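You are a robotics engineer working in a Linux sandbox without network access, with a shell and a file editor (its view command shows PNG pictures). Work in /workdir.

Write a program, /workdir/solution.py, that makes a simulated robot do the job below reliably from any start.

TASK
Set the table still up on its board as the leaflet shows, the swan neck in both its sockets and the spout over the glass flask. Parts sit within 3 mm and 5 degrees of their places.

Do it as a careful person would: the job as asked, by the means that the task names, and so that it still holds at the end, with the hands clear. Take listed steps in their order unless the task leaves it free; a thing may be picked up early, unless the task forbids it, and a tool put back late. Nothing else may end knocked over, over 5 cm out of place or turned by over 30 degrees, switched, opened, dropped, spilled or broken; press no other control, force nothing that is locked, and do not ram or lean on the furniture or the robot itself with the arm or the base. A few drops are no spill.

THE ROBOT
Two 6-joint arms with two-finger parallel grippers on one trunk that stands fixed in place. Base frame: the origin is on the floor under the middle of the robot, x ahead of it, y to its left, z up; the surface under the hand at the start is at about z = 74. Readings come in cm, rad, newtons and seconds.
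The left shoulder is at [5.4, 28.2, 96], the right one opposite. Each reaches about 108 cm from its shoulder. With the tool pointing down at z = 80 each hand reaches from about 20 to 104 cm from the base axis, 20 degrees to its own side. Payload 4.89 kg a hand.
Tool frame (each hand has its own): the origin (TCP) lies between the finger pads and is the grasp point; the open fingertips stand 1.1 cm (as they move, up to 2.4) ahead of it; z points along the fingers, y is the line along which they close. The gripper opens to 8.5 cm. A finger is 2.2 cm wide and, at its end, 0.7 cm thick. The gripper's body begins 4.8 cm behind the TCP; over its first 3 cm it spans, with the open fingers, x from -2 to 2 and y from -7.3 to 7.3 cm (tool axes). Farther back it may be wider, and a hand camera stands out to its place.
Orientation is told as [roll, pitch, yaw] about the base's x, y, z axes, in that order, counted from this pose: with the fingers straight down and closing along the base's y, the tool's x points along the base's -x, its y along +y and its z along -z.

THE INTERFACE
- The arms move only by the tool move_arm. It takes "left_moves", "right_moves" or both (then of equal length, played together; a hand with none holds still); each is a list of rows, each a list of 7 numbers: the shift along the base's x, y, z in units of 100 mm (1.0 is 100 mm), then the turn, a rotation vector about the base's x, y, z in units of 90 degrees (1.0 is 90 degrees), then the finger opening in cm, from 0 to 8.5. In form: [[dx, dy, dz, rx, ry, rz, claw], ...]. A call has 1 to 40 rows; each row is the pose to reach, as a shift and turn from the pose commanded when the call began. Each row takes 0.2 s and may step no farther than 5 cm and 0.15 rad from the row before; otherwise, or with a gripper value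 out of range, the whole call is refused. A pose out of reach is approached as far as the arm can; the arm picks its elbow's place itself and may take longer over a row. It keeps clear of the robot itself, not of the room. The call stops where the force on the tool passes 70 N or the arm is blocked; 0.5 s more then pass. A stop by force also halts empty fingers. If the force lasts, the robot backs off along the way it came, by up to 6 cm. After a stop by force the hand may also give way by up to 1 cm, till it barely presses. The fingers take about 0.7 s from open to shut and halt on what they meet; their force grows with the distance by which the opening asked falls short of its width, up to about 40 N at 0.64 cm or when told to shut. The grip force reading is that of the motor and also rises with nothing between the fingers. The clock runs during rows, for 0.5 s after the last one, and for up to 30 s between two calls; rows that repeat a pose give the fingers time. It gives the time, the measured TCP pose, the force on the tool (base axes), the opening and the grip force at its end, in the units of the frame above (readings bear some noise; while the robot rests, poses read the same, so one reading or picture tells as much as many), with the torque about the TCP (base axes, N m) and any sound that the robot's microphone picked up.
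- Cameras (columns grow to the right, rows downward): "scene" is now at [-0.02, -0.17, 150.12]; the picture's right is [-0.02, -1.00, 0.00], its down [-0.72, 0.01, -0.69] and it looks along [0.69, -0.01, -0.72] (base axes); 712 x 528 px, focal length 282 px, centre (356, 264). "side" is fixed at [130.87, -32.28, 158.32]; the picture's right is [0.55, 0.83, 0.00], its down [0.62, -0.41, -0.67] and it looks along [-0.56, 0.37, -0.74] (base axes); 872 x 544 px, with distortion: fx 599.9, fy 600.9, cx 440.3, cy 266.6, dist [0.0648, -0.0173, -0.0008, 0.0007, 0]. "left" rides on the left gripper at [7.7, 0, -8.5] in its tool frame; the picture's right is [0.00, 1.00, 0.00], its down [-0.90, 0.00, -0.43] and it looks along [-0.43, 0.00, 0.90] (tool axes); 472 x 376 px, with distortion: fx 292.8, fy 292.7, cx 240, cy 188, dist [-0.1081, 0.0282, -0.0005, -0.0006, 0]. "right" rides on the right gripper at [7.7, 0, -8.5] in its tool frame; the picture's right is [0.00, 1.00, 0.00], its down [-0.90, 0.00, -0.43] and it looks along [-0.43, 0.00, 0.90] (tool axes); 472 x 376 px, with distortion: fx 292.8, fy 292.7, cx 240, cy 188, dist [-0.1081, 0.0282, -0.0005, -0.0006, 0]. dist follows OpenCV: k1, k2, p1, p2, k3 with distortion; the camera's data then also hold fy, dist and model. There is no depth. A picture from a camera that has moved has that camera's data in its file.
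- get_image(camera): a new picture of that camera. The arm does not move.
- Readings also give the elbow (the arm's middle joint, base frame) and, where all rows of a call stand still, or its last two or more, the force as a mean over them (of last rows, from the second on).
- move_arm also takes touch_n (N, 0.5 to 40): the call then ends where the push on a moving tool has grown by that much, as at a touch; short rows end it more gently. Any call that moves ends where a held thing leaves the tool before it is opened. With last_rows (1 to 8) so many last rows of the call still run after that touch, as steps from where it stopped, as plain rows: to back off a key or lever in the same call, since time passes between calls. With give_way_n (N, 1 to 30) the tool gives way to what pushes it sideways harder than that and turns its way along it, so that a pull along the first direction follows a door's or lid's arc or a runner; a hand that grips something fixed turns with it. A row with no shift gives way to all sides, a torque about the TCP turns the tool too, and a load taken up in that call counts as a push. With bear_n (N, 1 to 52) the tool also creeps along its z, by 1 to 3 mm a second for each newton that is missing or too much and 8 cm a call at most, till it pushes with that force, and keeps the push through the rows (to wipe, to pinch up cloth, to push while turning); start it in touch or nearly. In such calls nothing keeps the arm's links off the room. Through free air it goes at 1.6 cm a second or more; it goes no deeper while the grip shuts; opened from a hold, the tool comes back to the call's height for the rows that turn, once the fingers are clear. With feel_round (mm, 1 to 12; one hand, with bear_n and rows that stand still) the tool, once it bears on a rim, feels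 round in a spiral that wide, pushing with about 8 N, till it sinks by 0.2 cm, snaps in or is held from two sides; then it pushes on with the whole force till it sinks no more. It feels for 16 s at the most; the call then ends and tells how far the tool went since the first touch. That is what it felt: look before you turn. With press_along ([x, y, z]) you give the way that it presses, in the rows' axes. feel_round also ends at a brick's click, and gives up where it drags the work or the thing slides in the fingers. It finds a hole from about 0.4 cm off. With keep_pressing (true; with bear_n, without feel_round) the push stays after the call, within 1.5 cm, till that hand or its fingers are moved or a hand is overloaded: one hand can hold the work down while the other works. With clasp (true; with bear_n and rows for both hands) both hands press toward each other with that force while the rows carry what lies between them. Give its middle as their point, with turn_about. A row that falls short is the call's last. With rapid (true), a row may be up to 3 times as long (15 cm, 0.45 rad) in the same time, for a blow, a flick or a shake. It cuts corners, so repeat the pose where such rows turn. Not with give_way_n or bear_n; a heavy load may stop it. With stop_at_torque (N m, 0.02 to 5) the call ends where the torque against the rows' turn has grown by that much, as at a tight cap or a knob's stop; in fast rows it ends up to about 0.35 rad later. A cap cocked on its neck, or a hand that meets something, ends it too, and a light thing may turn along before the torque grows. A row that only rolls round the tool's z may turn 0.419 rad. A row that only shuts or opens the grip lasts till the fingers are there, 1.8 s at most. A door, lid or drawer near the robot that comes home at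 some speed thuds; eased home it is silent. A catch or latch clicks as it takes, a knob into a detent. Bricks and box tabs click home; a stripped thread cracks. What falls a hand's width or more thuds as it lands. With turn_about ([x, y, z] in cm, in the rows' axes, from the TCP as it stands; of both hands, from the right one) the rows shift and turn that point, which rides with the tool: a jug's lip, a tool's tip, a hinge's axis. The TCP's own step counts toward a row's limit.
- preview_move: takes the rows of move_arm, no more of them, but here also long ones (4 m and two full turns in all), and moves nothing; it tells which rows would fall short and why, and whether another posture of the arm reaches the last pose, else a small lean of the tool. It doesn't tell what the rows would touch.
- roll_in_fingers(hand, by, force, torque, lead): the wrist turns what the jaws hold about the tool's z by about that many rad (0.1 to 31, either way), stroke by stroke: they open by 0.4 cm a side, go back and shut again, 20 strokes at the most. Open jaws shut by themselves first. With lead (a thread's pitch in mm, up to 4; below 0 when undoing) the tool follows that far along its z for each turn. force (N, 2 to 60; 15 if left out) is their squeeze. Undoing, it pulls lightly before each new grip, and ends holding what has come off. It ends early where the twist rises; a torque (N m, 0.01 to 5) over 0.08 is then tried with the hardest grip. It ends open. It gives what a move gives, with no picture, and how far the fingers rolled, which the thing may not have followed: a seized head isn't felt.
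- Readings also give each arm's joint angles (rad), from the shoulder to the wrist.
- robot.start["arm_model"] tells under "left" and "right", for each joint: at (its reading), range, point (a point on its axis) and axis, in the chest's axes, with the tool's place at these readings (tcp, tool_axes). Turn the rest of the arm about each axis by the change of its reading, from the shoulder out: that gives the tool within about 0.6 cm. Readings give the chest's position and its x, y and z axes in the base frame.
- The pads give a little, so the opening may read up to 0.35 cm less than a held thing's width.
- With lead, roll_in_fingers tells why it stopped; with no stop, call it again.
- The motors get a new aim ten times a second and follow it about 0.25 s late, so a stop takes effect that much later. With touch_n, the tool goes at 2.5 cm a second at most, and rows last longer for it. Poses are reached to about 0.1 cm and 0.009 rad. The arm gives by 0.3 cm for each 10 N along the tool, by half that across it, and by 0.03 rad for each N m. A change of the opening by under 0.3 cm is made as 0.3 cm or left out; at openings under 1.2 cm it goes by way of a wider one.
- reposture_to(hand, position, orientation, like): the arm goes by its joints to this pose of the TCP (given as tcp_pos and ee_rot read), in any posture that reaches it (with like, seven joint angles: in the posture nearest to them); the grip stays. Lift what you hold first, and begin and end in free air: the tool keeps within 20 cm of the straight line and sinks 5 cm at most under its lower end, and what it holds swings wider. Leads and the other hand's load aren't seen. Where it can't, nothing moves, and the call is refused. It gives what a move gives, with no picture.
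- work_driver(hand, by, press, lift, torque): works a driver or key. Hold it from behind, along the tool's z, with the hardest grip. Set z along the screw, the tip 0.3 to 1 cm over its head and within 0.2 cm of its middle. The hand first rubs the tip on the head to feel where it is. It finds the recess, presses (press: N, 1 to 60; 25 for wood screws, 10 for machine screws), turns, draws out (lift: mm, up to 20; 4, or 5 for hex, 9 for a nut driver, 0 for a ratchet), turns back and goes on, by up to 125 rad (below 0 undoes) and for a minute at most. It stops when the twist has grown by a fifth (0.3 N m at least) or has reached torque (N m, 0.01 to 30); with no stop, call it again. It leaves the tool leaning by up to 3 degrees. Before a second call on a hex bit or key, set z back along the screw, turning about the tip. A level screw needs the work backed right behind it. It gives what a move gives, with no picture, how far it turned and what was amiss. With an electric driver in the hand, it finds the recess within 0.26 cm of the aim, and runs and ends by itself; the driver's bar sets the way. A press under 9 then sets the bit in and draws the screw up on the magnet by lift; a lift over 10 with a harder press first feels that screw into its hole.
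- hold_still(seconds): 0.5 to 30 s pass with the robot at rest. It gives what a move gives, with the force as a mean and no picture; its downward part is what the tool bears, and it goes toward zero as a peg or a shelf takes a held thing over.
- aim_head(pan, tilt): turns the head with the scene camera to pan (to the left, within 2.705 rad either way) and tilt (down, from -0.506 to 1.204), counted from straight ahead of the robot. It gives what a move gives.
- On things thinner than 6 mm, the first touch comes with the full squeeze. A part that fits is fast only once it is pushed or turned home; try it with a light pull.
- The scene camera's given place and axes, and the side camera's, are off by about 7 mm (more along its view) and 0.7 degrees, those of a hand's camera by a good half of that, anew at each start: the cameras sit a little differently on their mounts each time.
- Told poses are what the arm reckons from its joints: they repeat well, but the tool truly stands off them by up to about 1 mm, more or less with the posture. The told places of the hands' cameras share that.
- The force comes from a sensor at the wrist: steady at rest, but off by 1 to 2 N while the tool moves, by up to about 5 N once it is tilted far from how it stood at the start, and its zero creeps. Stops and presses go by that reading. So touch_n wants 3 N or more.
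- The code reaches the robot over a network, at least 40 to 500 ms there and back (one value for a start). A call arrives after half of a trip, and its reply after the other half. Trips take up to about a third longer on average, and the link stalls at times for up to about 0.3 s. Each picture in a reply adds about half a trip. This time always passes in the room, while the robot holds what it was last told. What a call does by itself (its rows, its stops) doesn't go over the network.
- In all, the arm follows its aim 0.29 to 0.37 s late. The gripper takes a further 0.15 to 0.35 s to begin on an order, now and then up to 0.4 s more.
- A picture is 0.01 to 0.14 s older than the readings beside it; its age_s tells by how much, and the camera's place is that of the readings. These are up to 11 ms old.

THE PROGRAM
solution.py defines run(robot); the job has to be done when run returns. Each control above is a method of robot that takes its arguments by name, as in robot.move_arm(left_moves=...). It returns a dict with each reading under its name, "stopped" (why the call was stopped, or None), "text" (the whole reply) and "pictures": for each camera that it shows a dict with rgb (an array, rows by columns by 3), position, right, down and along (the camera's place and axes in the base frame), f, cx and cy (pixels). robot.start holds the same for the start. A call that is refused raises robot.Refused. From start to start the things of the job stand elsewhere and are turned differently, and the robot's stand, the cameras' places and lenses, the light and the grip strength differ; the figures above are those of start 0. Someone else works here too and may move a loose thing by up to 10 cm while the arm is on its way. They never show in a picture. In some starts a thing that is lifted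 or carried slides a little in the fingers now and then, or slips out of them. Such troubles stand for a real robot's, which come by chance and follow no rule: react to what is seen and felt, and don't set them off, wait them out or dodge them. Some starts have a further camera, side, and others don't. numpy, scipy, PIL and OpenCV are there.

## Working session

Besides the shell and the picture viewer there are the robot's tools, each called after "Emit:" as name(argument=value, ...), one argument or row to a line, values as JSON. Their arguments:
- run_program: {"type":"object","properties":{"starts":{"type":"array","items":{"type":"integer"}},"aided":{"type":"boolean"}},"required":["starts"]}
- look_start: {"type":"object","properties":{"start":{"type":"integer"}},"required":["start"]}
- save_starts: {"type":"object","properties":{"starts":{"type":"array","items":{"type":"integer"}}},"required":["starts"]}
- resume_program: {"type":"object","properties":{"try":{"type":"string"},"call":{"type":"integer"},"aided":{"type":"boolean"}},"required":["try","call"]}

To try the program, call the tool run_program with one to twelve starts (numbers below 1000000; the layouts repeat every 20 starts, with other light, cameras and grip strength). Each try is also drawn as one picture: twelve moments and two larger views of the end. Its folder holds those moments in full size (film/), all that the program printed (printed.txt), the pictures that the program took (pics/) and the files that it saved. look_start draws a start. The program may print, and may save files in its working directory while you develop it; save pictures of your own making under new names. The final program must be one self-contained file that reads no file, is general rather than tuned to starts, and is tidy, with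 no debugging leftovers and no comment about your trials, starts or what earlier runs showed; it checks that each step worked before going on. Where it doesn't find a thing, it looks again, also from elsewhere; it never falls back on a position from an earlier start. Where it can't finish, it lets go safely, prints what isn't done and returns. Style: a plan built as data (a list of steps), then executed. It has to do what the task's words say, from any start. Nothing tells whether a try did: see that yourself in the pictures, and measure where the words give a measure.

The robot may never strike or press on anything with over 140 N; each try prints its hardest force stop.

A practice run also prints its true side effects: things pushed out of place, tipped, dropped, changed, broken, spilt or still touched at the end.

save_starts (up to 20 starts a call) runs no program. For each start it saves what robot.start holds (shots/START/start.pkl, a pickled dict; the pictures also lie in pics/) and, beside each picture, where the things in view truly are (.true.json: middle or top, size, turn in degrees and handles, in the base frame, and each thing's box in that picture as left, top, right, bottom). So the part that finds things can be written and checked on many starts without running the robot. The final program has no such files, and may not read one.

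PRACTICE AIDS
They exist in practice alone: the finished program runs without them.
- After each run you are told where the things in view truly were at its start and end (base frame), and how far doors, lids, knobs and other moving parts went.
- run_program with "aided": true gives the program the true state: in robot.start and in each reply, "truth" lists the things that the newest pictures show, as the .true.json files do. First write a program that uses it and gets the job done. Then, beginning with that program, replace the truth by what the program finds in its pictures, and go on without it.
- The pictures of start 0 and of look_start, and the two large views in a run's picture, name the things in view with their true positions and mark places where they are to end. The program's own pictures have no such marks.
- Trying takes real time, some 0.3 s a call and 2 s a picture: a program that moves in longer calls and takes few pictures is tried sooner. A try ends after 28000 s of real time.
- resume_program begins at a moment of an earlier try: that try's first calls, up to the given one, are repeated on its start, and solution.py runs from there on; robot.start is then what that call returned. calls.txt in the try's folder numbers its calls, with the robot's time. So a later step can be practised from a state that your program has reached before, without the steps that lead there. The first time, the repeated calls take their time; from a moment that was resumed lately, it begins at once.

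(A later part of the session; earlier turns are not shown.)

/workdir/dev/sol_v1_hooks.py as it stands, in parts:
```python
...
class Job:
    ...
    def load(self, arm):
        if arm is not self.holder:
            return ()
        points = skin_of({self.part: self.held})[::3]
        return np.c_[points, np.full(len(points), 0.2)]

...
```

Emit:
run_program(
  starts=[56,57,58,59,60,61,62,63,64,65,67,87],
)

```text
start 56: the program ran to its end; ended at 686 s after 327 calls; force stops 0; side effects: none; picture: runs/041_start56/film.png
truly, at the start (base frame, cm): still board middle [82.1, -5.0, 79.1], turned 96.0 degrees; spirit burner middle [63.7, -1.0, 75.7], turned 15.0 degrees; iron trivet middle [81.5, 19.6, 76.2], turned -83.0 degrees; copper boiler middle [64.4, 23.0, 77.5], turned -121.0 degrees; brass sieve middle [55.3, -8.2, 75.7], turned 4.0 degrees; copper column middle [70.2, 39.7, 76.5], turned -178.0 degrees; onion dome middle [65.0, -16.1, 76.9], turned 155.0 degrees; copper cooler middle [68.0, -30.9, 78.5], turned -63.0 degrees; swan neck pipe middle [81.5, -36.2, 80.2], turned -104.0 degrees; glass flask middle [94.2, -20.4, 76.5], turned -4.0 degrees; pipe rest middle [81.5, -36.2, 77.7], turned -104.0 degrees; leaflet middle [105.2, 17.3, 87.3], turned -83.0 degrees
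truly, at the end (base frame, cm): still board middle [82.1, -5.0, 79.1], turned 96.0 degrees; spirit burner middle [82.9, -13.0, 77.5], turned -8.0 degrees; iron trivet middle [83.0, -13.0, 78.0], turned -145.0 degrees; copper boiler middle [83.0, -13.0, 83.2], turned -149.0 degrees; brass sieve middle [83.0, -13.0, 86.8], turned -5.0 degrees; copper column middle [83.0, -13.0, 88.2], turned 128.0 degrees; onion dome middle [82.9, -13.0, 92.6], turned 149.0 degrees; copper cooler middle [81.4, 1.7, 86.3], turned 95.0 degrees; swan neck pipe middle [82.3, -6.6, 94.4], turned 96.0 degrees; glass flask middle [81.1, 5.9, 78.3], turned 76.0 degrees
Setback: it slipped out of the fingers.
Setback: it slipped out of the fingers.
The still is set up.

start 57: the program ran to its end; ended at 602 s after 278 calls; force stops 0; side effects: none; picture: runs/041_start57/film.png
truly, at the start (base frame, cm): still board middle [76.8, 5.2, 79.1], turned 163.0 degrees; spirit burner middle [77.0, 22.0, 75.7], turned -83.0 degrees; iron trivet middle [78.5, 34.3, 76.2], turned -110.0 degrees; copper boiler middle [62.1, 50.8, 77.5], turned -144.0 degrees; brass sieve middle [59.2, 24.6, 75.7], turned -161.0 degrees; copper column middle [79.5, 50.1, 76.5], turned 1.0 degrees; onion dome middle [65.3, -27.2, 76.9], turned 173.0 degrees; copper cooler middle [50.7, -3.9, 78.5], turned -110.0 degrees; swan neck pipe middle [74.2, -22.3, 80.2], turned -87.0 degrees; glass flask middle [60.7, -13.7, 76.5], turned 153.0 degrees; pipe rest middle [74.2, -22.3, 77.7], turned -87.0 degrees
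truly, at the end (base frame, cm): still board middle [76.8, 5.2, 79.1], turned 163.0 degrees; spirit burner middle [84.4, 2.9, 77.5], turned -99.0 degrees; iron trivet middle [84.5, 2.9, 78.0], turned -76.0 degrees; copper boiler middle [84.5, 2.9, 83.2], turned 170.0 degrees; brass sieve middle [84.5, 2.9, 86.8], turned 168.0 degrees; copper column middle [84.5, 2.9, 88.2], turned -46.0 degrees; onion dome middle [84.4, 3.0, 92.6], turned -159.0 degrees; copper cooler middle [70.3, 7.1, 86.3], turned 163.0 degrees; swan neck pipe middle [78.2, 4.8, 94.4], turned 164.0 degrees; glass flask middle [66.2, 8.4, 78.3], turned 166.0 degrees
Setback: the trivet is not where it was.
The still is set up.

start 58: the program ran to its end; ended at 648 s after 264 calls; force stops 0; side effects: none; picture: runs/041_start58/film.png
truly, at the start (base frame, cm): still board middle [66.0, -1.4, 79.1], turned -93.0 degrees; spirit burner middle [42.5, 17.0, 75.7], turned -82.0 degrees; iron trivet middle [48.6, -2.7, 76.2], turned 23.0 degrees; copper boiler middle [51.8, 30.5, 77.5], turned -84.0 degrees; brass sieve middle [66.6, 30.3, 75.7], turned 21.0 degrees; copper column middle [75.2, 39.8, 76.5], turned 50.0 degrees; onion dome middle [39.4, -18.2, 76.9], turned -77.0 degrees; copper cooler middle [46.2, -35.6, 78.5], turned -134.0 degrees; swan neck pipe middle [67.5, -37.1, 80.2], turned -69.0 degrees; glass flask middle [56.2, -41.9, 76.5], turned 143.0 degrees; pipe rest middle [67.5, -37.1, 77.7], turned -69.0 degrees
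truly, at the end (base frame, cm): still board middle [66.0, -1.4, 79.1], turned -93.0 degrees; spirit burner middle [66.4, 6.5, 77.5], turned -99.0 degrees; iron trivet middle [66.4, 6.6, 78.0], turned 27.0 degrees; copper boiler middle [66.4, 6.6, 83.2], turned -102.0 degrees; brass sieve middle [66.4, 6.6, 86.8], turned 4.0 degrees; copper column middle [66.4, 6.6, 88.2], turned 3.0 degrees; onion dome middle [66.3, 6.6, 92.6], turned -52.0 degrees; copper cooler middle [65.6, -8.1, 86.3], turned -93.0 degrees; swan neck pipe middle [66.0, 0.1, 94.4], turned -93.0 degrees; glass flask middle [65.4, -12.3, 78.3], turned -115.0 degrees
The still is set up.

start 59: the program ran to its end; ended at 876 s after 365 calls; force stops 0; side effects: none; picture: runs/041_start59/film.png
truly, at the start (base frame, cm): still board middle [77.4, -1.5, 79.1], turned 170.0 degrees; spirit burner middle [56.3, 15.0, 75.7], turned 148.0 degrees; iron trivet middle [69.3, 23.3, 76.2], turned 31.0 degrees; copper boiler middle [65.3, 48.8, 77.5], turned -162.0 degrees; brass sieve middle [44.4, 20.8, 75.7], turned -95.0 degrees; copper column middle [55.2, 24.0, 76.5], turned 14.0 degrees; onion dome middle [52.1, -6.8, 76.9], turned -124.0 degrees; copper cooler middle [45.4, -21.7, 78.5], turned -116.0 degrees; swan neck pipe middle [68.6, -26.6, 80.2], turned -85.0 degrees; glass flask middle [59.6, -25.0, 76.5], turned 14.0 degrees; pipe rest middle [68.6, -26.6, 77.7], turned -85.0 degrees; leaflet middle [92.7, 30.8, 87.3], turned -85.0 degrees
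truly, at the end (base frame, cm): still board middle [77.4, -1.5, 79.1], turned 170.0 degrees; spirit burner middle [85.3, -2.9, 77.5], turned 99.0 degrees; iron trivet middle [85.3, -2.8, 78.0], turned 50.0 degrees; copper boiler middle [85.3, -2.9, 83.2], turned 171.0 degrees; brass sieve middle [85.4, -3.0, 86.8], turned -135.0 degrees; copper column middle [85.3, -2.9, 88.2], turned -14.0 degrees; onion dome middle [85.3, -3.0, 92.6], turned -133.0 degrees; copper cooler middle [70.7, -0.4, 86.3], turned 170.0 degrees; swan neck pipe middle [78.8, -1.8, 94.4], turned 170.0 degrees; glass flask middle [66.6, 0.3, 78.3], turned -1.0 degrees
Setback: it slipped out of the fingers.
Setback: it slipped out of the fingers.
Setback: the boiler is not where it was.
The still is set up.

start 60: the program ran to its end; ended at 589 s after 263 calls; force stops 0; side effects: none; picture: runs/041_start60/film.png
truly, at the start (base frame, cm): still board middle [83.9, -11.2, 79.1], turned -172.0 degrees; spirit burner middle [55.8, 27.7, 75.7], turned 12.0 degrees; iron trivet middle [82.4, 22.3, 76.2], turned 114.0 degrees; copper boiler middle [65.4, 26.0, 77.5], turned -87.0 degrees; brass sieve middle [61.2, 6.7, 75.7], turned 71.0 degrees; copper column middle [86.4, 39.4, 76.5], turned -179.0 degrees; onion dome middle [59.2, -10.6, 76.9], turned -7.0 degrees; copper cooler middle [60.5, -29.0, 78.5], turned 102.0 degrees; swan neck pipe middle [91.3, -33.7, 80.2], turned -75.0 degrees; glass flask middle [74.9, -28.1, 76.5], turned -103.0 degrees; pipe rest middle [91.3, -33.7, 77.7], turned -75.0 degrees
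truly, at the end (base frame, cm): still board middle [83.9, -11.2, 79.1], turned -172.0 degrees; spirit burner middle [91.8, -10.0, 77.5], turned -10.0 degrees; iron trivet middle [91.8, -10.0, 78.0], turned 68.0 degrees; copper boiler middle [91.9, -9.9, 83.2], turned -109.0 degrees; brass sieve middle [91.9, -9.9, 86.8], turned 64.0 degrees; copper column middle [91.9, -10.0, 88.2], turned 129.0 degrees; onion dome middle [91.9, -10.0, 92.6], turned 2.0 degrees; copper cooler middle [77.3, -12.2, 86.3], turned -171.0 degrees; swan neck pipe middle [85.4, -10.9, 94.4], turned -172.0 degrees; glass flask middle [73.0, -12.7, 78.3], turned -95.0 degrees
The still is set up.

start 61: the program ran to its end; ended at 651 s after 292 calls; force stops 0; side effects: none; picture: runs/041_start61/film.png
truly, at the start (base frame, cm): still board middle [71.9, 12.3, 79.1], turned 91.0 degrees; spirit burner middle [51.8, 11.8, 75.7], turned -150.0 degrees; iron trivet middle [70.2, 37.1, 76.2], turned -74.0 degrees; copper boiler middle [55.6, 41.8, 77.5], turned 168.0 degrees; brass sieve middle [52.9, 20.2, 75.7], turned -153.0 degrees; copper column middle [71.5, 48.8, 76.5], turned 101.0 degrees; onion dome middle [50.4, -8.9, 76.9], turned -21.0 degrees; copper cooler middle [60.4, -19.9, 78.5], turned -158.0 degrees; swan neck pipe middle [78.8, -14.3, 80.2], turned -98.0 degrees; glass flask middle [58.6, 0.4, 76.5], turned -131.0 degrees; pipe rest middle [78.8, -14.3, 77.7], turned -98.0 degrees
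truly, at the end (base frame, cm): still board middle [71.9, 12.3, 79.1], turned 91.0 degrees; spirit burner middle [71.9, 4.3, 77.5], turned -164.0 degrees; iron trivet middle [72.0, 4.2, 78.0], turned -30.0 degrees; copper boiler middle [72.0, 4.3, 83.2], turned 138.0 degrees; brass sieve middle [72.0, 4.3, 86.8], turned -138.0 degrees; copper column middle [72.0, 4.3, 88.2], turned 71.0 degrees; onion dome middle [72.1, 4.3, 92.6], turned -6.0 degrees; copper cooler middle [71.8, 19.0, 86.3], turned 91.0 degrees; swan neck pipe middle [72.0, 10.8, 94.4], turned 91.0 degrees; glass flask middle [71.9, 23.4, 78.3], turned 169.0 degrees
Setback: the trivet is not where it was.
The still is set up.

start 62: the program ran to its end; ended at 646 s after 269 calls; force stops 0; side effects: none; picture: runs/041_start62/film.png
truly, at the start (base frame, cm): still board middle [83.7, -4.0, 79.1], turned -169.0 degrees; spirit burner middle [54.0, 1.0, 75.7], turned -69.0 degrees; iron trivet middle [72.1, 18.7, 76.2], turned 120.0 degrees; copper boiler middle [49.8, 34.6, 77.5], turned -43.0 degrees; brass sieve middle [59.3, 22.2, 75.7], turned -25.0 degrees; copper column middle [69.9, 32.7, 76.5], turned -3.0 degrees; onion dome middle [56.0, 11.7, 76.9], turned -84.0 degrees; copper cooler middle [52.5, -11.9, 78.5], turned 119.0 degrees; swan neck pipe middle [77.6, -28.7, 80.2], turned -97.0 degrees; glass flask middle [53.8, -24.4, 76.5], turned -133.0 degrees; pipe rest middle [77.6, -28.7, 77.7], turned -97.0 degrees
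truly, at the end (base frame, cm): still board middle [83.7, -4.0, 79.1], turned -169.0 degrees; spirit burner middle [91.5, -2.4, 77.5], turned -73.0 degrees; iron trivet middle [91.6, -2.5, 78.0], turned 71.0 degrees; copper boiler middle [91.6, -2.5, 83.2], turned -62.0 degrees; brass sieve middle [91.6, -2.5, 86.8], turned -44.0 degrees; copper column middle [91.6, -2.5, 88.2], turned -37.0 degrees; onion dome middle [91.6, -2.5, 92.6], turned -88.0 degrees; copper cooler middle [77.1, -5.3, 86.3], turned -169.0 degrees; swan neck pipe middle [85.2, -3.7, 94.4], turned -169.0 degrees; glass flask middle [72.8, -6.1, 78.3], turned -122.0 degrees
The still is set up.

start 63: the program ran to its end; ended at 650 s after 285 calls; force stops 0; side effects: none; picture: runs/041_start63/film.png
truly, at the start (base frame, cm): still board middle [76.3, 4.4, 79.1], turned 1.0 degrees; spirit burner middle [51.3, 13.2, 75.7], turned 155.0 degrees; iron trivet middle [74.6, 23.5, 76.2], turned -166.0 degrees; copper boiler middle [55.0, 46.9, 77.5], turned 151.0 degrees; brass sieve middle [51.0, 33.5, 75.7], turned 18.0 degrees; copper column middle [75.9, 49.0, 76.5], turned 7.0 degrees; onion dome middle [56.2, -30.0, 76.9], turned -138.0 degrees; copper cooler middle [61.9, -18.8, 78.5], turned 161.0 degrees; swan neck pipe middle [77.4, -27.3, 80.2], turned -61.0 degrees; glass flask middle [60.1, -6.9, 76.5], turned -28.0 degrees; pipe rest middle [77.4, -27.3, 77.7], turned -61.0 degrees; leaflet middle [98.5, 36.1, 87.3], turned -84.0 degrees
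truly, at the end (base frame, cm): still board middle [76.3, 4.4, 79.1], turned 1.0 degrees; spirit burner middle [68.3, 4.3, 77.5], turned 141.0 degrees; iron trivet middle [68.4, 4.2, 78.0], turned 121.0 degrees; copper boiler middle [68.4, 4.3, 83.2], turned 121.0 degrees; brass sieve middle [68.4, 4.2, 86.8], turned 19.0 degrees; copper column middle [68.4, 4.2, 88.2], turned -22.0 degrees; onion dome middle [68.4, 4.2, 92.6], turned -107.0 degrees; copper cooler middle [83.1, 4.5, 86.3], turned 1.0 degrees; swan neck pipe middle [74.9, 4.3, 94.4], turned 1.0 degrees; glass flask middle [87.3, 4.5, 78.3], turned 2.0 degrees
The still is set up.

start 64: the program ran to its end; ended at 592 s after 269 calls; force stops 0; side effects: none; picture: runs/041_start64/film.png
truly, at the start (base frame, cm): still board middle [81.1, -3.3, 79.1], turned -167.0 degrees; spirit burner middle [58.9, 5.4, 75.7], turned -84.0 degrees; iron trivet middle [79.5, 26.2, 76.2], turned 1.0 degrees; copper boiler middle [60.5, 34.5, 77.5], turned -73.0 degrees; brass sieve middle [49.0, 18.1, 75.7], turned -178.0 degrees; copper column middle [74.9, 46.8, 76.5], turned -162.0 degrees; onion dome middle [58.2, 16.1, 76.9], turned 126.0 degrees; copper cooler middle [56.1, -21.2, 78.5], turned -144.0 degrees; swan neck pipe middle [81.4, -25.6, 80.2], turned -90.0 degrees; glass flask middle [59.5, -41.1, 76.5], turned 52.0 degrees; pipe rest middle [81.4, -25.6, 77.7], turned -90.0 degrees; leaflet middle [99.0, 35.1, 87.3], turned -93.0 degrees
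truly, at the end (base frame, cm): still board middle [81.1, -3.3, 79.1], turned -167.0 degrees; spirit burner middle [88.9, -1.6, 77.5], turned -86.0 degrees; iron trivet middle [88.9, -1.5, 78.0], turned -48.0 degrees; copper boiler middle [89.0, -1.5, 83.2], turned -90.0 degrees; brass sieve middle [89.0, -1.5, 86.8], turned 166.0 degrees; copper column middle [89.0, -1.5, 88.2], turned 151.0 degrees; onion dome middle [89.0, -1.5, 92.6], turned 109.0 degrees; copper cooler middle [74.6, -4.9, 86.3], turned -167.0 degrees; swan neck pipe middle [82.7, -2.9, 94.4], turned -167.0 degrees; glass flask middle [70.5, -5.8, 78.3], turned 80.0 degrees
The still is set up.

start 65: the program ran to its end; ended at 639 s after 287 calls; force stops 0; side effects: none; picture: runs/041_start65/film.png
truly, at the start (base frame, cm): still board middle [92.0, -12.3, 79.1], turned -171.0 degrees; spirit burner middle [65.7, 24.7, 75.7], turned -177.0 degrees; iron trivet middle [77.2, 10.2, 76.2], turned -150.0 degrees; copper boiler middle [56.6, 12.6, 77.5], turned -64.0 degrees; brass sieve middle [65.4, -8.0, 75.7], turned 87.0 degrees; copper column middle [76.0, 31.4, 76.5], turned 98.0 degrees; onion dome middle [53.1, -1.5, 76.9], turned 165.0 degrees; copper cooler middle [55.2, -20.9, 78.5], turned -112.0 degrees; swan neck pipe middle [75.3, -41.4, 80.2], turned -119.0 degrees; glass flask middle [63.4, -42.9, 76.5], turned 163.0 degrees; pipe rest middle [75.3, -41.4, 77.7], turned -119.0 degrees
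truly, at the end (base frame, cm): still board middle [92.0, -12.3, 79.1], turned -171.0 degrees; spirit burner middle [99.9, -11.0, 77.5], turned -153.0 degrees; iron trivet middle [99.9, -11.0, 78.0], turned -171.0 degrees; copper boiler middle [99.9, -11.0, 83.2], turned -70.0 degrees; brass sieve middle [100.0, -10.9, 86.8], turned 97.0 degrees; copper column middle [99.9, -11.0, 88.2], turned 78.0 degrees; onion dome middle [99.9, -10.9, 92.6], turned 159.0 degrees; copper cooler middle [85.4, -13.4, 86.3], turned -171.0 degrees; swan neck pipe middle [93.6, -12.0, 94.4], turned -171.0 degrees; glass flask middle [81.2, -14.1, 78.3], turned -172.0 degrees
The still is set up.

start 67: the program ran to its end; ended at 817 s after 350 calls; force stops 0; side effects: none; picture: runs/041_start67/film.png
truly, at the start (base frame, cm): still board middle [88.7, 4.5, 79.1], turned 20.0 degrees; spirit burner middle [66.1, 13.6, 75.7], turned -117.0 degrees; iron trivet middle [70.5, 25.0, 76.2], turned -21.0 degrees; copper boiler middle [71.4, 50.5, 77.5], turned 123.0 degrees; brass sieve middle [57.5, 42.4, 75.7], turned -132.0 degrees; copper column middle [91.4, 39.9, 76.5], turned 83.0 degrees; onion dome middle [61.2, -3.1, 76.9], turned 150.0 degrees; copper cooler middle [67.9, -30.2, 78.5], turned -139.0 degrees; swan neck pipe middle [87.1, -21.9, 80.2], turned -80.0 degrees; glass flask middle [57.8, 13.7, 76.5], turned -124.0 degrees; leaflet middle [109.0, 40.8, 87.3], turned -93.0 degrees; pipe rest middle [87.1, -21.9, 77.7], turned -80.0 degrees
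truly, at the end (base frame, cm): still board middle [84.5, 4.6, 79.1], turned 20.0 degrees; spirit burner middle [77.1, 1.8, 77.5], turned -141.0 degrees; iron trivet middle [77.1, 1.8, 78.0], turned 20.0 degrees; copper boiler middle [77.1, 1.8, 83.2], turned 83.0 degrees; brass sieve middle [77.1, 1.8, 86.8], turned -142.0 degrees; copper column middle [77.1, 1.8, 88.2], turned 58.0 degrees; onion dome middle [77.1, 1.8, 92.6], turned 156.0 degrees; copper cooler middle [90.9, 6.9, 86.3], turned 20.0 degrees; swan neck pipe middle [83.2, 4.1, 94.4], turned 21.0 degrees; glass flask middle [94.9, 8.3, 78.3], turned -88.0 degrees
The still is set up.

start 87: the program ran to its end; ended at 1090 s after 463 calls; force stops 0; side effects: none; picture: runs/041_start87/film.png
truly, at the start (base frame, cm): still board middle [88.7, 4.5, 79.1], turned 20.0 degrees; spirit burner middle [66.1, 13.6, 75.7], turned -117.0 degrees; iron trivet middle [70.5, 25.0, 76.2], turned -21.0 degrees; copper boiler middle [71.4, 50.5, 77.5], turned 123.0 degrees; brass sieve middle [57.5, 42.4, 75.7], turned -132.0 degrees; copper column middle [91.4, 39.9, 76.5], turned 83.0 degrees; onion dome middle [61.2, -3.1, 76.9], turned 150.0 degrees; copper cooler middle [67.9, -30.2, 78.5], turned -139.0 degrees; swan neck pipe middle [87.1, -21.9, 80.2], turned -80.0 degrees; glass flask middle [57.8, 13.7, 76.5], turned -124.0 degrees; pipe rest middle [87.1, -21.9, 77.7], turned -80.0 degrees
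truly, at the end (base frame, cm): still board middle [83.9, -4.1, 79.1], turned 20.0 degrees; spirit burner middle [76.5, -6.8, 77.5], turned -126.0 degrees; iron trivet middle [76.4, -6.7, 78.0], turned -100.0 degrees; copper boiler middle [76.4, -6.7, 83.2], turned 83.0 degrees; brass sieve middle [76.4, -6.7, 86.8], turned -171.0 degrees; copper column middle [76.4, -6.8, 88.2], turned 59.0 degrees; onion dome middle [76.4, -6.9, 92.6], turned 140.0 degrees; copper cooler middle [90.3, -1.7, 86.3], turned 19.0 degrees; swan neck pipe middle [82.6, -4.6, 94.4], turned 21.0 degrees; glass flask middle [94.3, -0.1, 78.3], turned -119.0 degrees
Setback: the board is not where it was.
Setback: the flask does not go in.
Setback: the flask is not where it was.
The still is set up.
```

```bash
cd /workdir; cat > /tmp/meas.py <<'E'
import numpy as np,sys
S=dict(bur=(-8,77.5),tri=(-8,78.0),boi=(-8,83.2),sie=(-8,86.8),col=(-8,88.2),dom=(-8,92.6),coo=(6.72,86.3),nec=(-1.5,94.4),fla=(11,78.3))
for line in sys.stdin:
    k,*v=line.split(); v=list(map(float,v)); bx,by,ba=v[:3]; P=np.reshape(v[3:30],(9,3)); ty,cy,ny=v[30:]
    a=np.radians(ba); e=[np.linalg.norm(p-(bx+x*np.cos(a),by+x*np.sin(a),z)) for p,(x,z) in zip(P,S.values())]
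    w=lambda d,m:abs((d+m/2)%m-m/2)
    print(k,'worst %.1f mm (%s)'%(10*max(e),list(S)[np.argmax(e)]),'worst turn %.0f deg'%max(w(ty-ba,120),w(cy-ba,360),w(ny-ba,360)))
E
python /tmp/meas.py <<'E'
56 82.1 -5.0 96 82.9 -13.0 77.5 83.0 -13.0 78.0 83.0 -13.0 83.2 83.0 -13.0 86.8 83.0 -13.0 88.2 82.9 -13.0 92.6 81.4 1.7 86.3 82.3 -6.6 94.4 81.1 5.9 78.3 -145 95 96
57 76.8 5.2 163 84.4 2.9 77.5 84.5 2.9 78.0 84.5 2.9 83.2 84.5 2.9 86.8 84.5 2.9 88.2 84.4 3.0 92.6 70.3 7.1 86.3 78.2 4.8 94.4 66.2 8.4 78.3 -76 163 164
58 66.0 -1.4 -93 66.4 6.5 77.5 66.4 6.6 78.0 66.4 6.6 83.2 66.4 6.6 86.8 66.4 6.6 88.2 66.3 6.6 92.6 65.6 -8.1 86.3 66.0 0.1 94.4 65.4 -12.3 78.3 27 -93 -93
59 77.4 -1.5 170 85.3 -2.9 77.5 85.3 -2.8 78.0 85.3 -2.9 83.2 85.4 -3.0 86.8 85.3 -2.9 88.2 85.3 -3.0 92.6 70.7 -0.4 86.3 78.8 -1.8 94.4 66.6 0.3 78.3 50 170 170
60 83.9 -11.2 -172 91.8 -10.0 77.5 91.8 -10.0 78.0 91.9 -9.9 83.2 91.9 -9.9 86.8 91.9 -10.0 88.2 91.9 -10.0 92.6 77.3 -12.2 86.3 85.4 -10.9 94.4 73.0 -12.7 78.3 68 -171 -172
61 71.9 12.3 91 71.9 4.3 77.5 72.0 4.2 78.0 72.0 4.3 83.2 72.0 4.3 86.8 72.0 4.3 88.2 72.1 4.3 92.6 71.8 19.0 86.3 72.0 10.8 94.4 71.9 23.4 78.3 -30 91 91
62 83.7 -4.0 -169 91.5 -2.4 77.5 91.6 -2.5 78.0 91.6 -2.5 83.2 91.6 -2.5 86.8 91.6 -2.5 88.2 91.6 -2.5 92.6 77.1 -5.3 86.3 85.2 -3.7 94.4 72.8 -6.1 78.3 71 -169 -169
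63 76.3 4.4 1 68.3 4.3 77.5 68.4 4.2 78.0 68.4 4.3 83.2 68.4 4.2 86.8 68.4 4.2 88.2 68.4 4.2 92.6 83.1 4.5 86.3 74.9 4.3 94.4 87.3 4.5 78.3 121 1 1
64 81.1 -3.3 -167 88.9 -1.6 77.5 88.9 -1.5 78.0 89.0 -1.5 83.2 89.0 -1.5 86.8 89.0 -1.5 88.2 89.0 -1.5 92.6 74.6 -4.9 86.3 82.7 -2.9 94.4 70.5 -5.8 78.3 -48 -167 -167
65 92.0 -12.3 -171 99.9 -11.0 77.5 99.9 -11.0 78.0 99.9 -11.0 83.2 100.0 -10.9 86.8 99.9 -11.0 88.2 99.9 -10.9 92.6 85.4 -13.4 86.3 93.6 -12.0 94.4 81.2 -14.1 78.3 -171 -171 -171
67 84.5 4.6 20 77.1 1.8 77.5 77.1 1.8 78.0 77.1 1.8 83.2 77.1 1.8 86.8 77.1 1.8 88.2 77.1 1.8 92.6 90.9 6.9 86.3 83.2 4.1 94.4 94.9 8.3 78.3 20 20 21
87 83.9 -4.1 20 76.5 -6.8 77.5 76.4 -6.7 78.0 76.4 -6.7 83.2 76.4 -6.7 86.8 76.4 -6.8 88.2 76.4 -6.9 92.6 90.3 -1.7 86.3 82.6 -4.6 94.4 94.3 -0.1 78.3 -100 19 21
E
python - <<'E'
import json,glob
for f in sorted(glob.glob(f'runs/041_start87/pics/*.json')):
    n=int(f.split('/')[-1][:3])
    if 255<=n<=460: d=json.load(open(f)); print(f.split('/')[-1][:5],[round(x) for x in d['position']],end='; ')
E
```

```text
56 worst 1.5 mm (fla) worst turn 1 deg
57 worst 1.5 mm (dom) worst turn 1 deg
58 worst 1.2 mm (dom) worst turn 0 deg
59 worst 1.6 mm (sie) worst turn 0 deg
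60 worst 2.0 mm (boi) worst turn 1 deg
61 worst 2.2 mm (fla) worst turn 1 deg
62 worst 1.0 mm (fla) worst turn 0 deg
63 worst 1.2 mm (nec) worst turn 0 deg
64 worst 1.5 mm (nec) worst turn 1 deg
65 worst 1.8 mm (sie) worst turn 0 deg
67 worst 1.3 mm (bur) worst turn 1 deg
87 worst 2.5 mm (fla) worst turn 1 deg
255_l [83, 40, 102]; 257_l [83, 40, 91]; 260_l [83, 40, 85]; 263_l [83, 40, 85]; 267_l [69, -3, 100]; 272_l [69, -3, 97]; 276_l [69, -3, 103]; 280_r [55, -7, 104]; 282_r [55, -7, 93]; 285_r [54, -7, 89]; 289_r [54, -7, 89]; 292_r [69, -10, 108]; 296_r [69, -9, 105]; 300_r [69, -10, 109]; 303_r [49, 8, 99]; 305_r [49, 8, 89]; 308_r [49, 9, 85]; 311_r [49, 9, 85]; 314_r [85, -4, 88]; 316_r [84, -4, 88]; 320_r [84, -4, 87]; 322_r [84, -4, 89]; 325_r [85, -4, 88]; 329_r [85, -4, 89]; 331_r [85, -4, 91]; 333_r [84, -4, 91]; 337_r [84, -4, 90]; 348_r [50, -5, 110]; 352_r [67, -8, 110]; 356_r [50, 13, 110]; 359_r [51, -2, 100]; 361_r [51, -2, 89]; 364_r [51, -2, 86]; 371_r [50, -5, 110]; 375_r [67, -8, 110]; 379_r [50, 13, 110]; 382_r [51, -2, 100]; 384_r [51, -2, 89]; 387_r [51, -2, 86]; 390_r [51, -2, 86]; 393_r [85, -4, 88]; 395_r [85, -4, 89]; 399_r [85, -4, 88]; 401_r [85, -4, 89]; 403_r [84, -4, 89]; 407_r [84, -4, 88]; 412_r [84, -4, 91]; 416_r [77, -7, 110]; 420_r [87, -16, 110]; 424_r [76, 7, 110]; 426_r [65, -30, 109]; 428_r [65, -30, 99]; 431_r [66, -30, 92]; 434_r [66, -30, 92]; 440_r [92, -3, 102]; 445_r [92, -3, 99]; 449_r [92, -3, 106]; 452_r [86, -13, 107]; 454_r [86, -13, 97]; 458_r [86, -13, 91]; 
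```

```bash
cd /workdir; python - <<'E'
import cv2,numpy as np,glob
def sheet(fs,out,cols=3):
    ims=[]
    for f in fs:
        im=cv2.imread(glob.glob(f+'*.png')[0])[::-1,::-1][30:270,90:390]; im=(255*(im/255.)**.75).astype(np.uint8).copy(); im=cv2.resize(im,None,fx=1.3,fy=1.3); cv2.putText(im,f[-3:],(5,20),0,.7,(0,255,255),2); ims.append(im)
    cv2.imwrite(out,np.vstack([np.hstack(ims[i:i+cols]) for i in range(0,len(ims),cols)]))
sheet([f'runs/041_start87/pics/{n:03d}' for n in (311,314,316,320,325,329,331,337,390,393,399,407)],'dev/a.png',4)
E
```

```text
(no output)
```

View /workdir/dev/a.png

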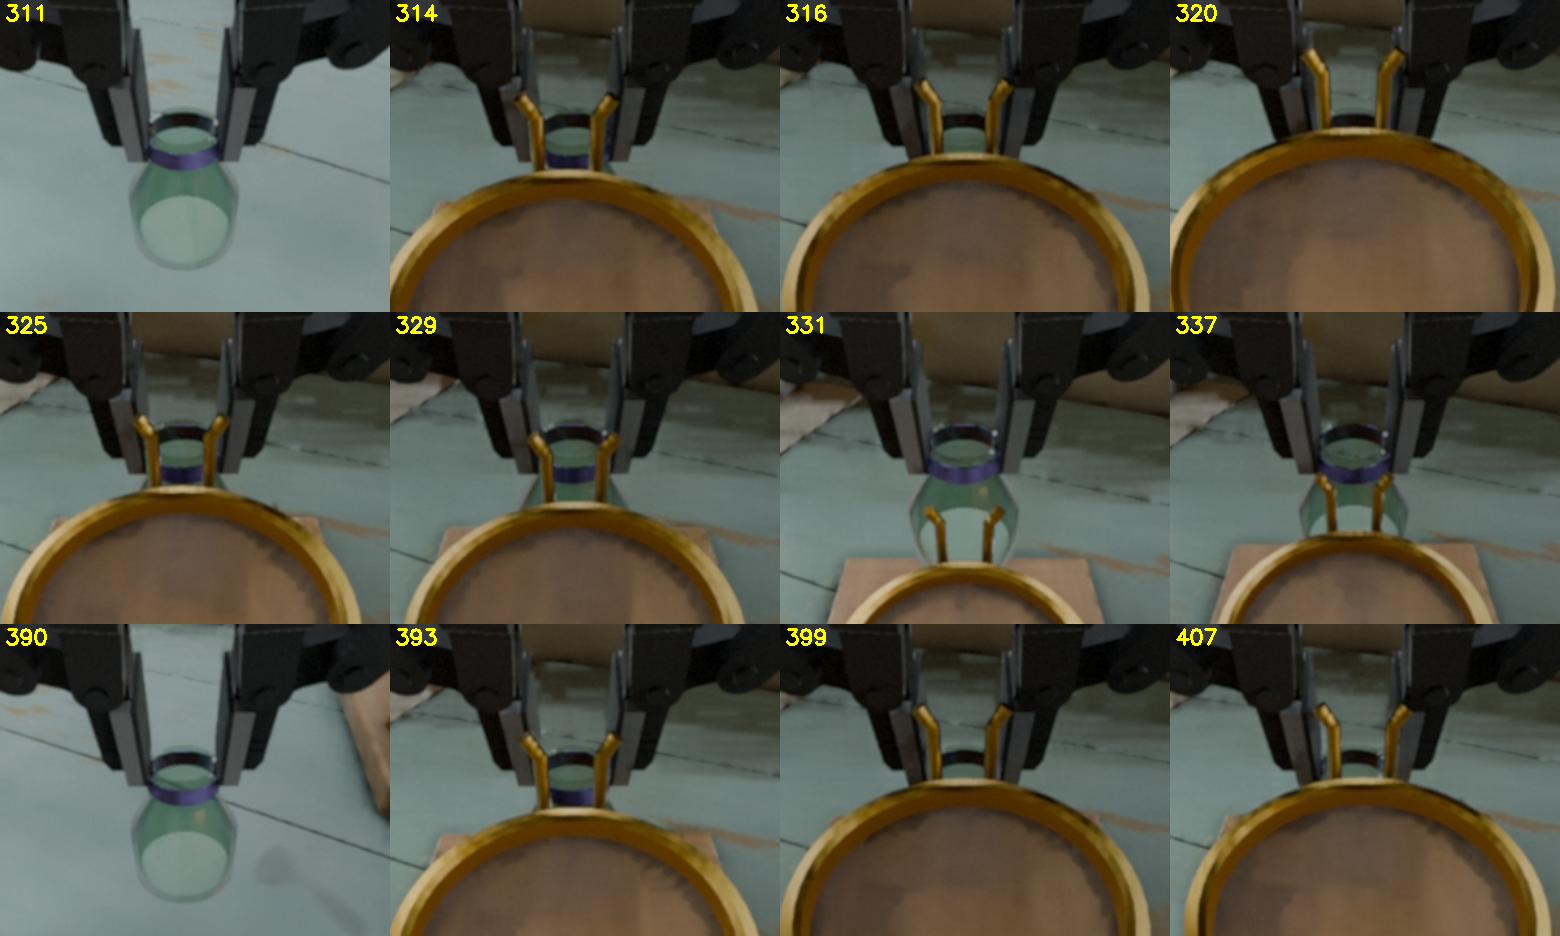

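```bash
cd /workdir && cmp solution.py /tmp/sol_clean_3.py && echo same && wc -l solution.py src/*.py && grep -n "open(\|truth\|pickle\|imwrite\|np.save\|TODO\|debug" solution.py | head
```

```text
same
  1937 solution.py
    84 src/a_geom.py
   163 src/b_shape.py
   176 src/c_things.py
   171 src/d_view.py
   418 src/d_wfind.py
   166 src/e_arm.py
   220 src/f_route.py
   539 src/g_job.py
  3874 total
```

```bash
cd /workdir && ls runs/041 && ls runs/041/* | head -40 && grep -n "def follow_slide" -A70 solution.py
```

```text
ls: cannot access 'runs/041': No such file or directory
```

```bash
cd /workdir && ls && ls runs | tail -20; grep -n "follow_slide" solution.py
```

```text
dev
pics
runs
shots
solution.py
src
start0
035_start53
035_start54
035_start55
036_start49
037_start49
038_start49
039_start49
040_start49
041_start56
041_start57
041_start58
041_start59
041_start60
041_start61
041_start62
041_start63
041_start64
041_start65
041_start67
041_start87
1480:            return self.follow_slide(views[0])
1487:    def follow_slide(self, view):
```

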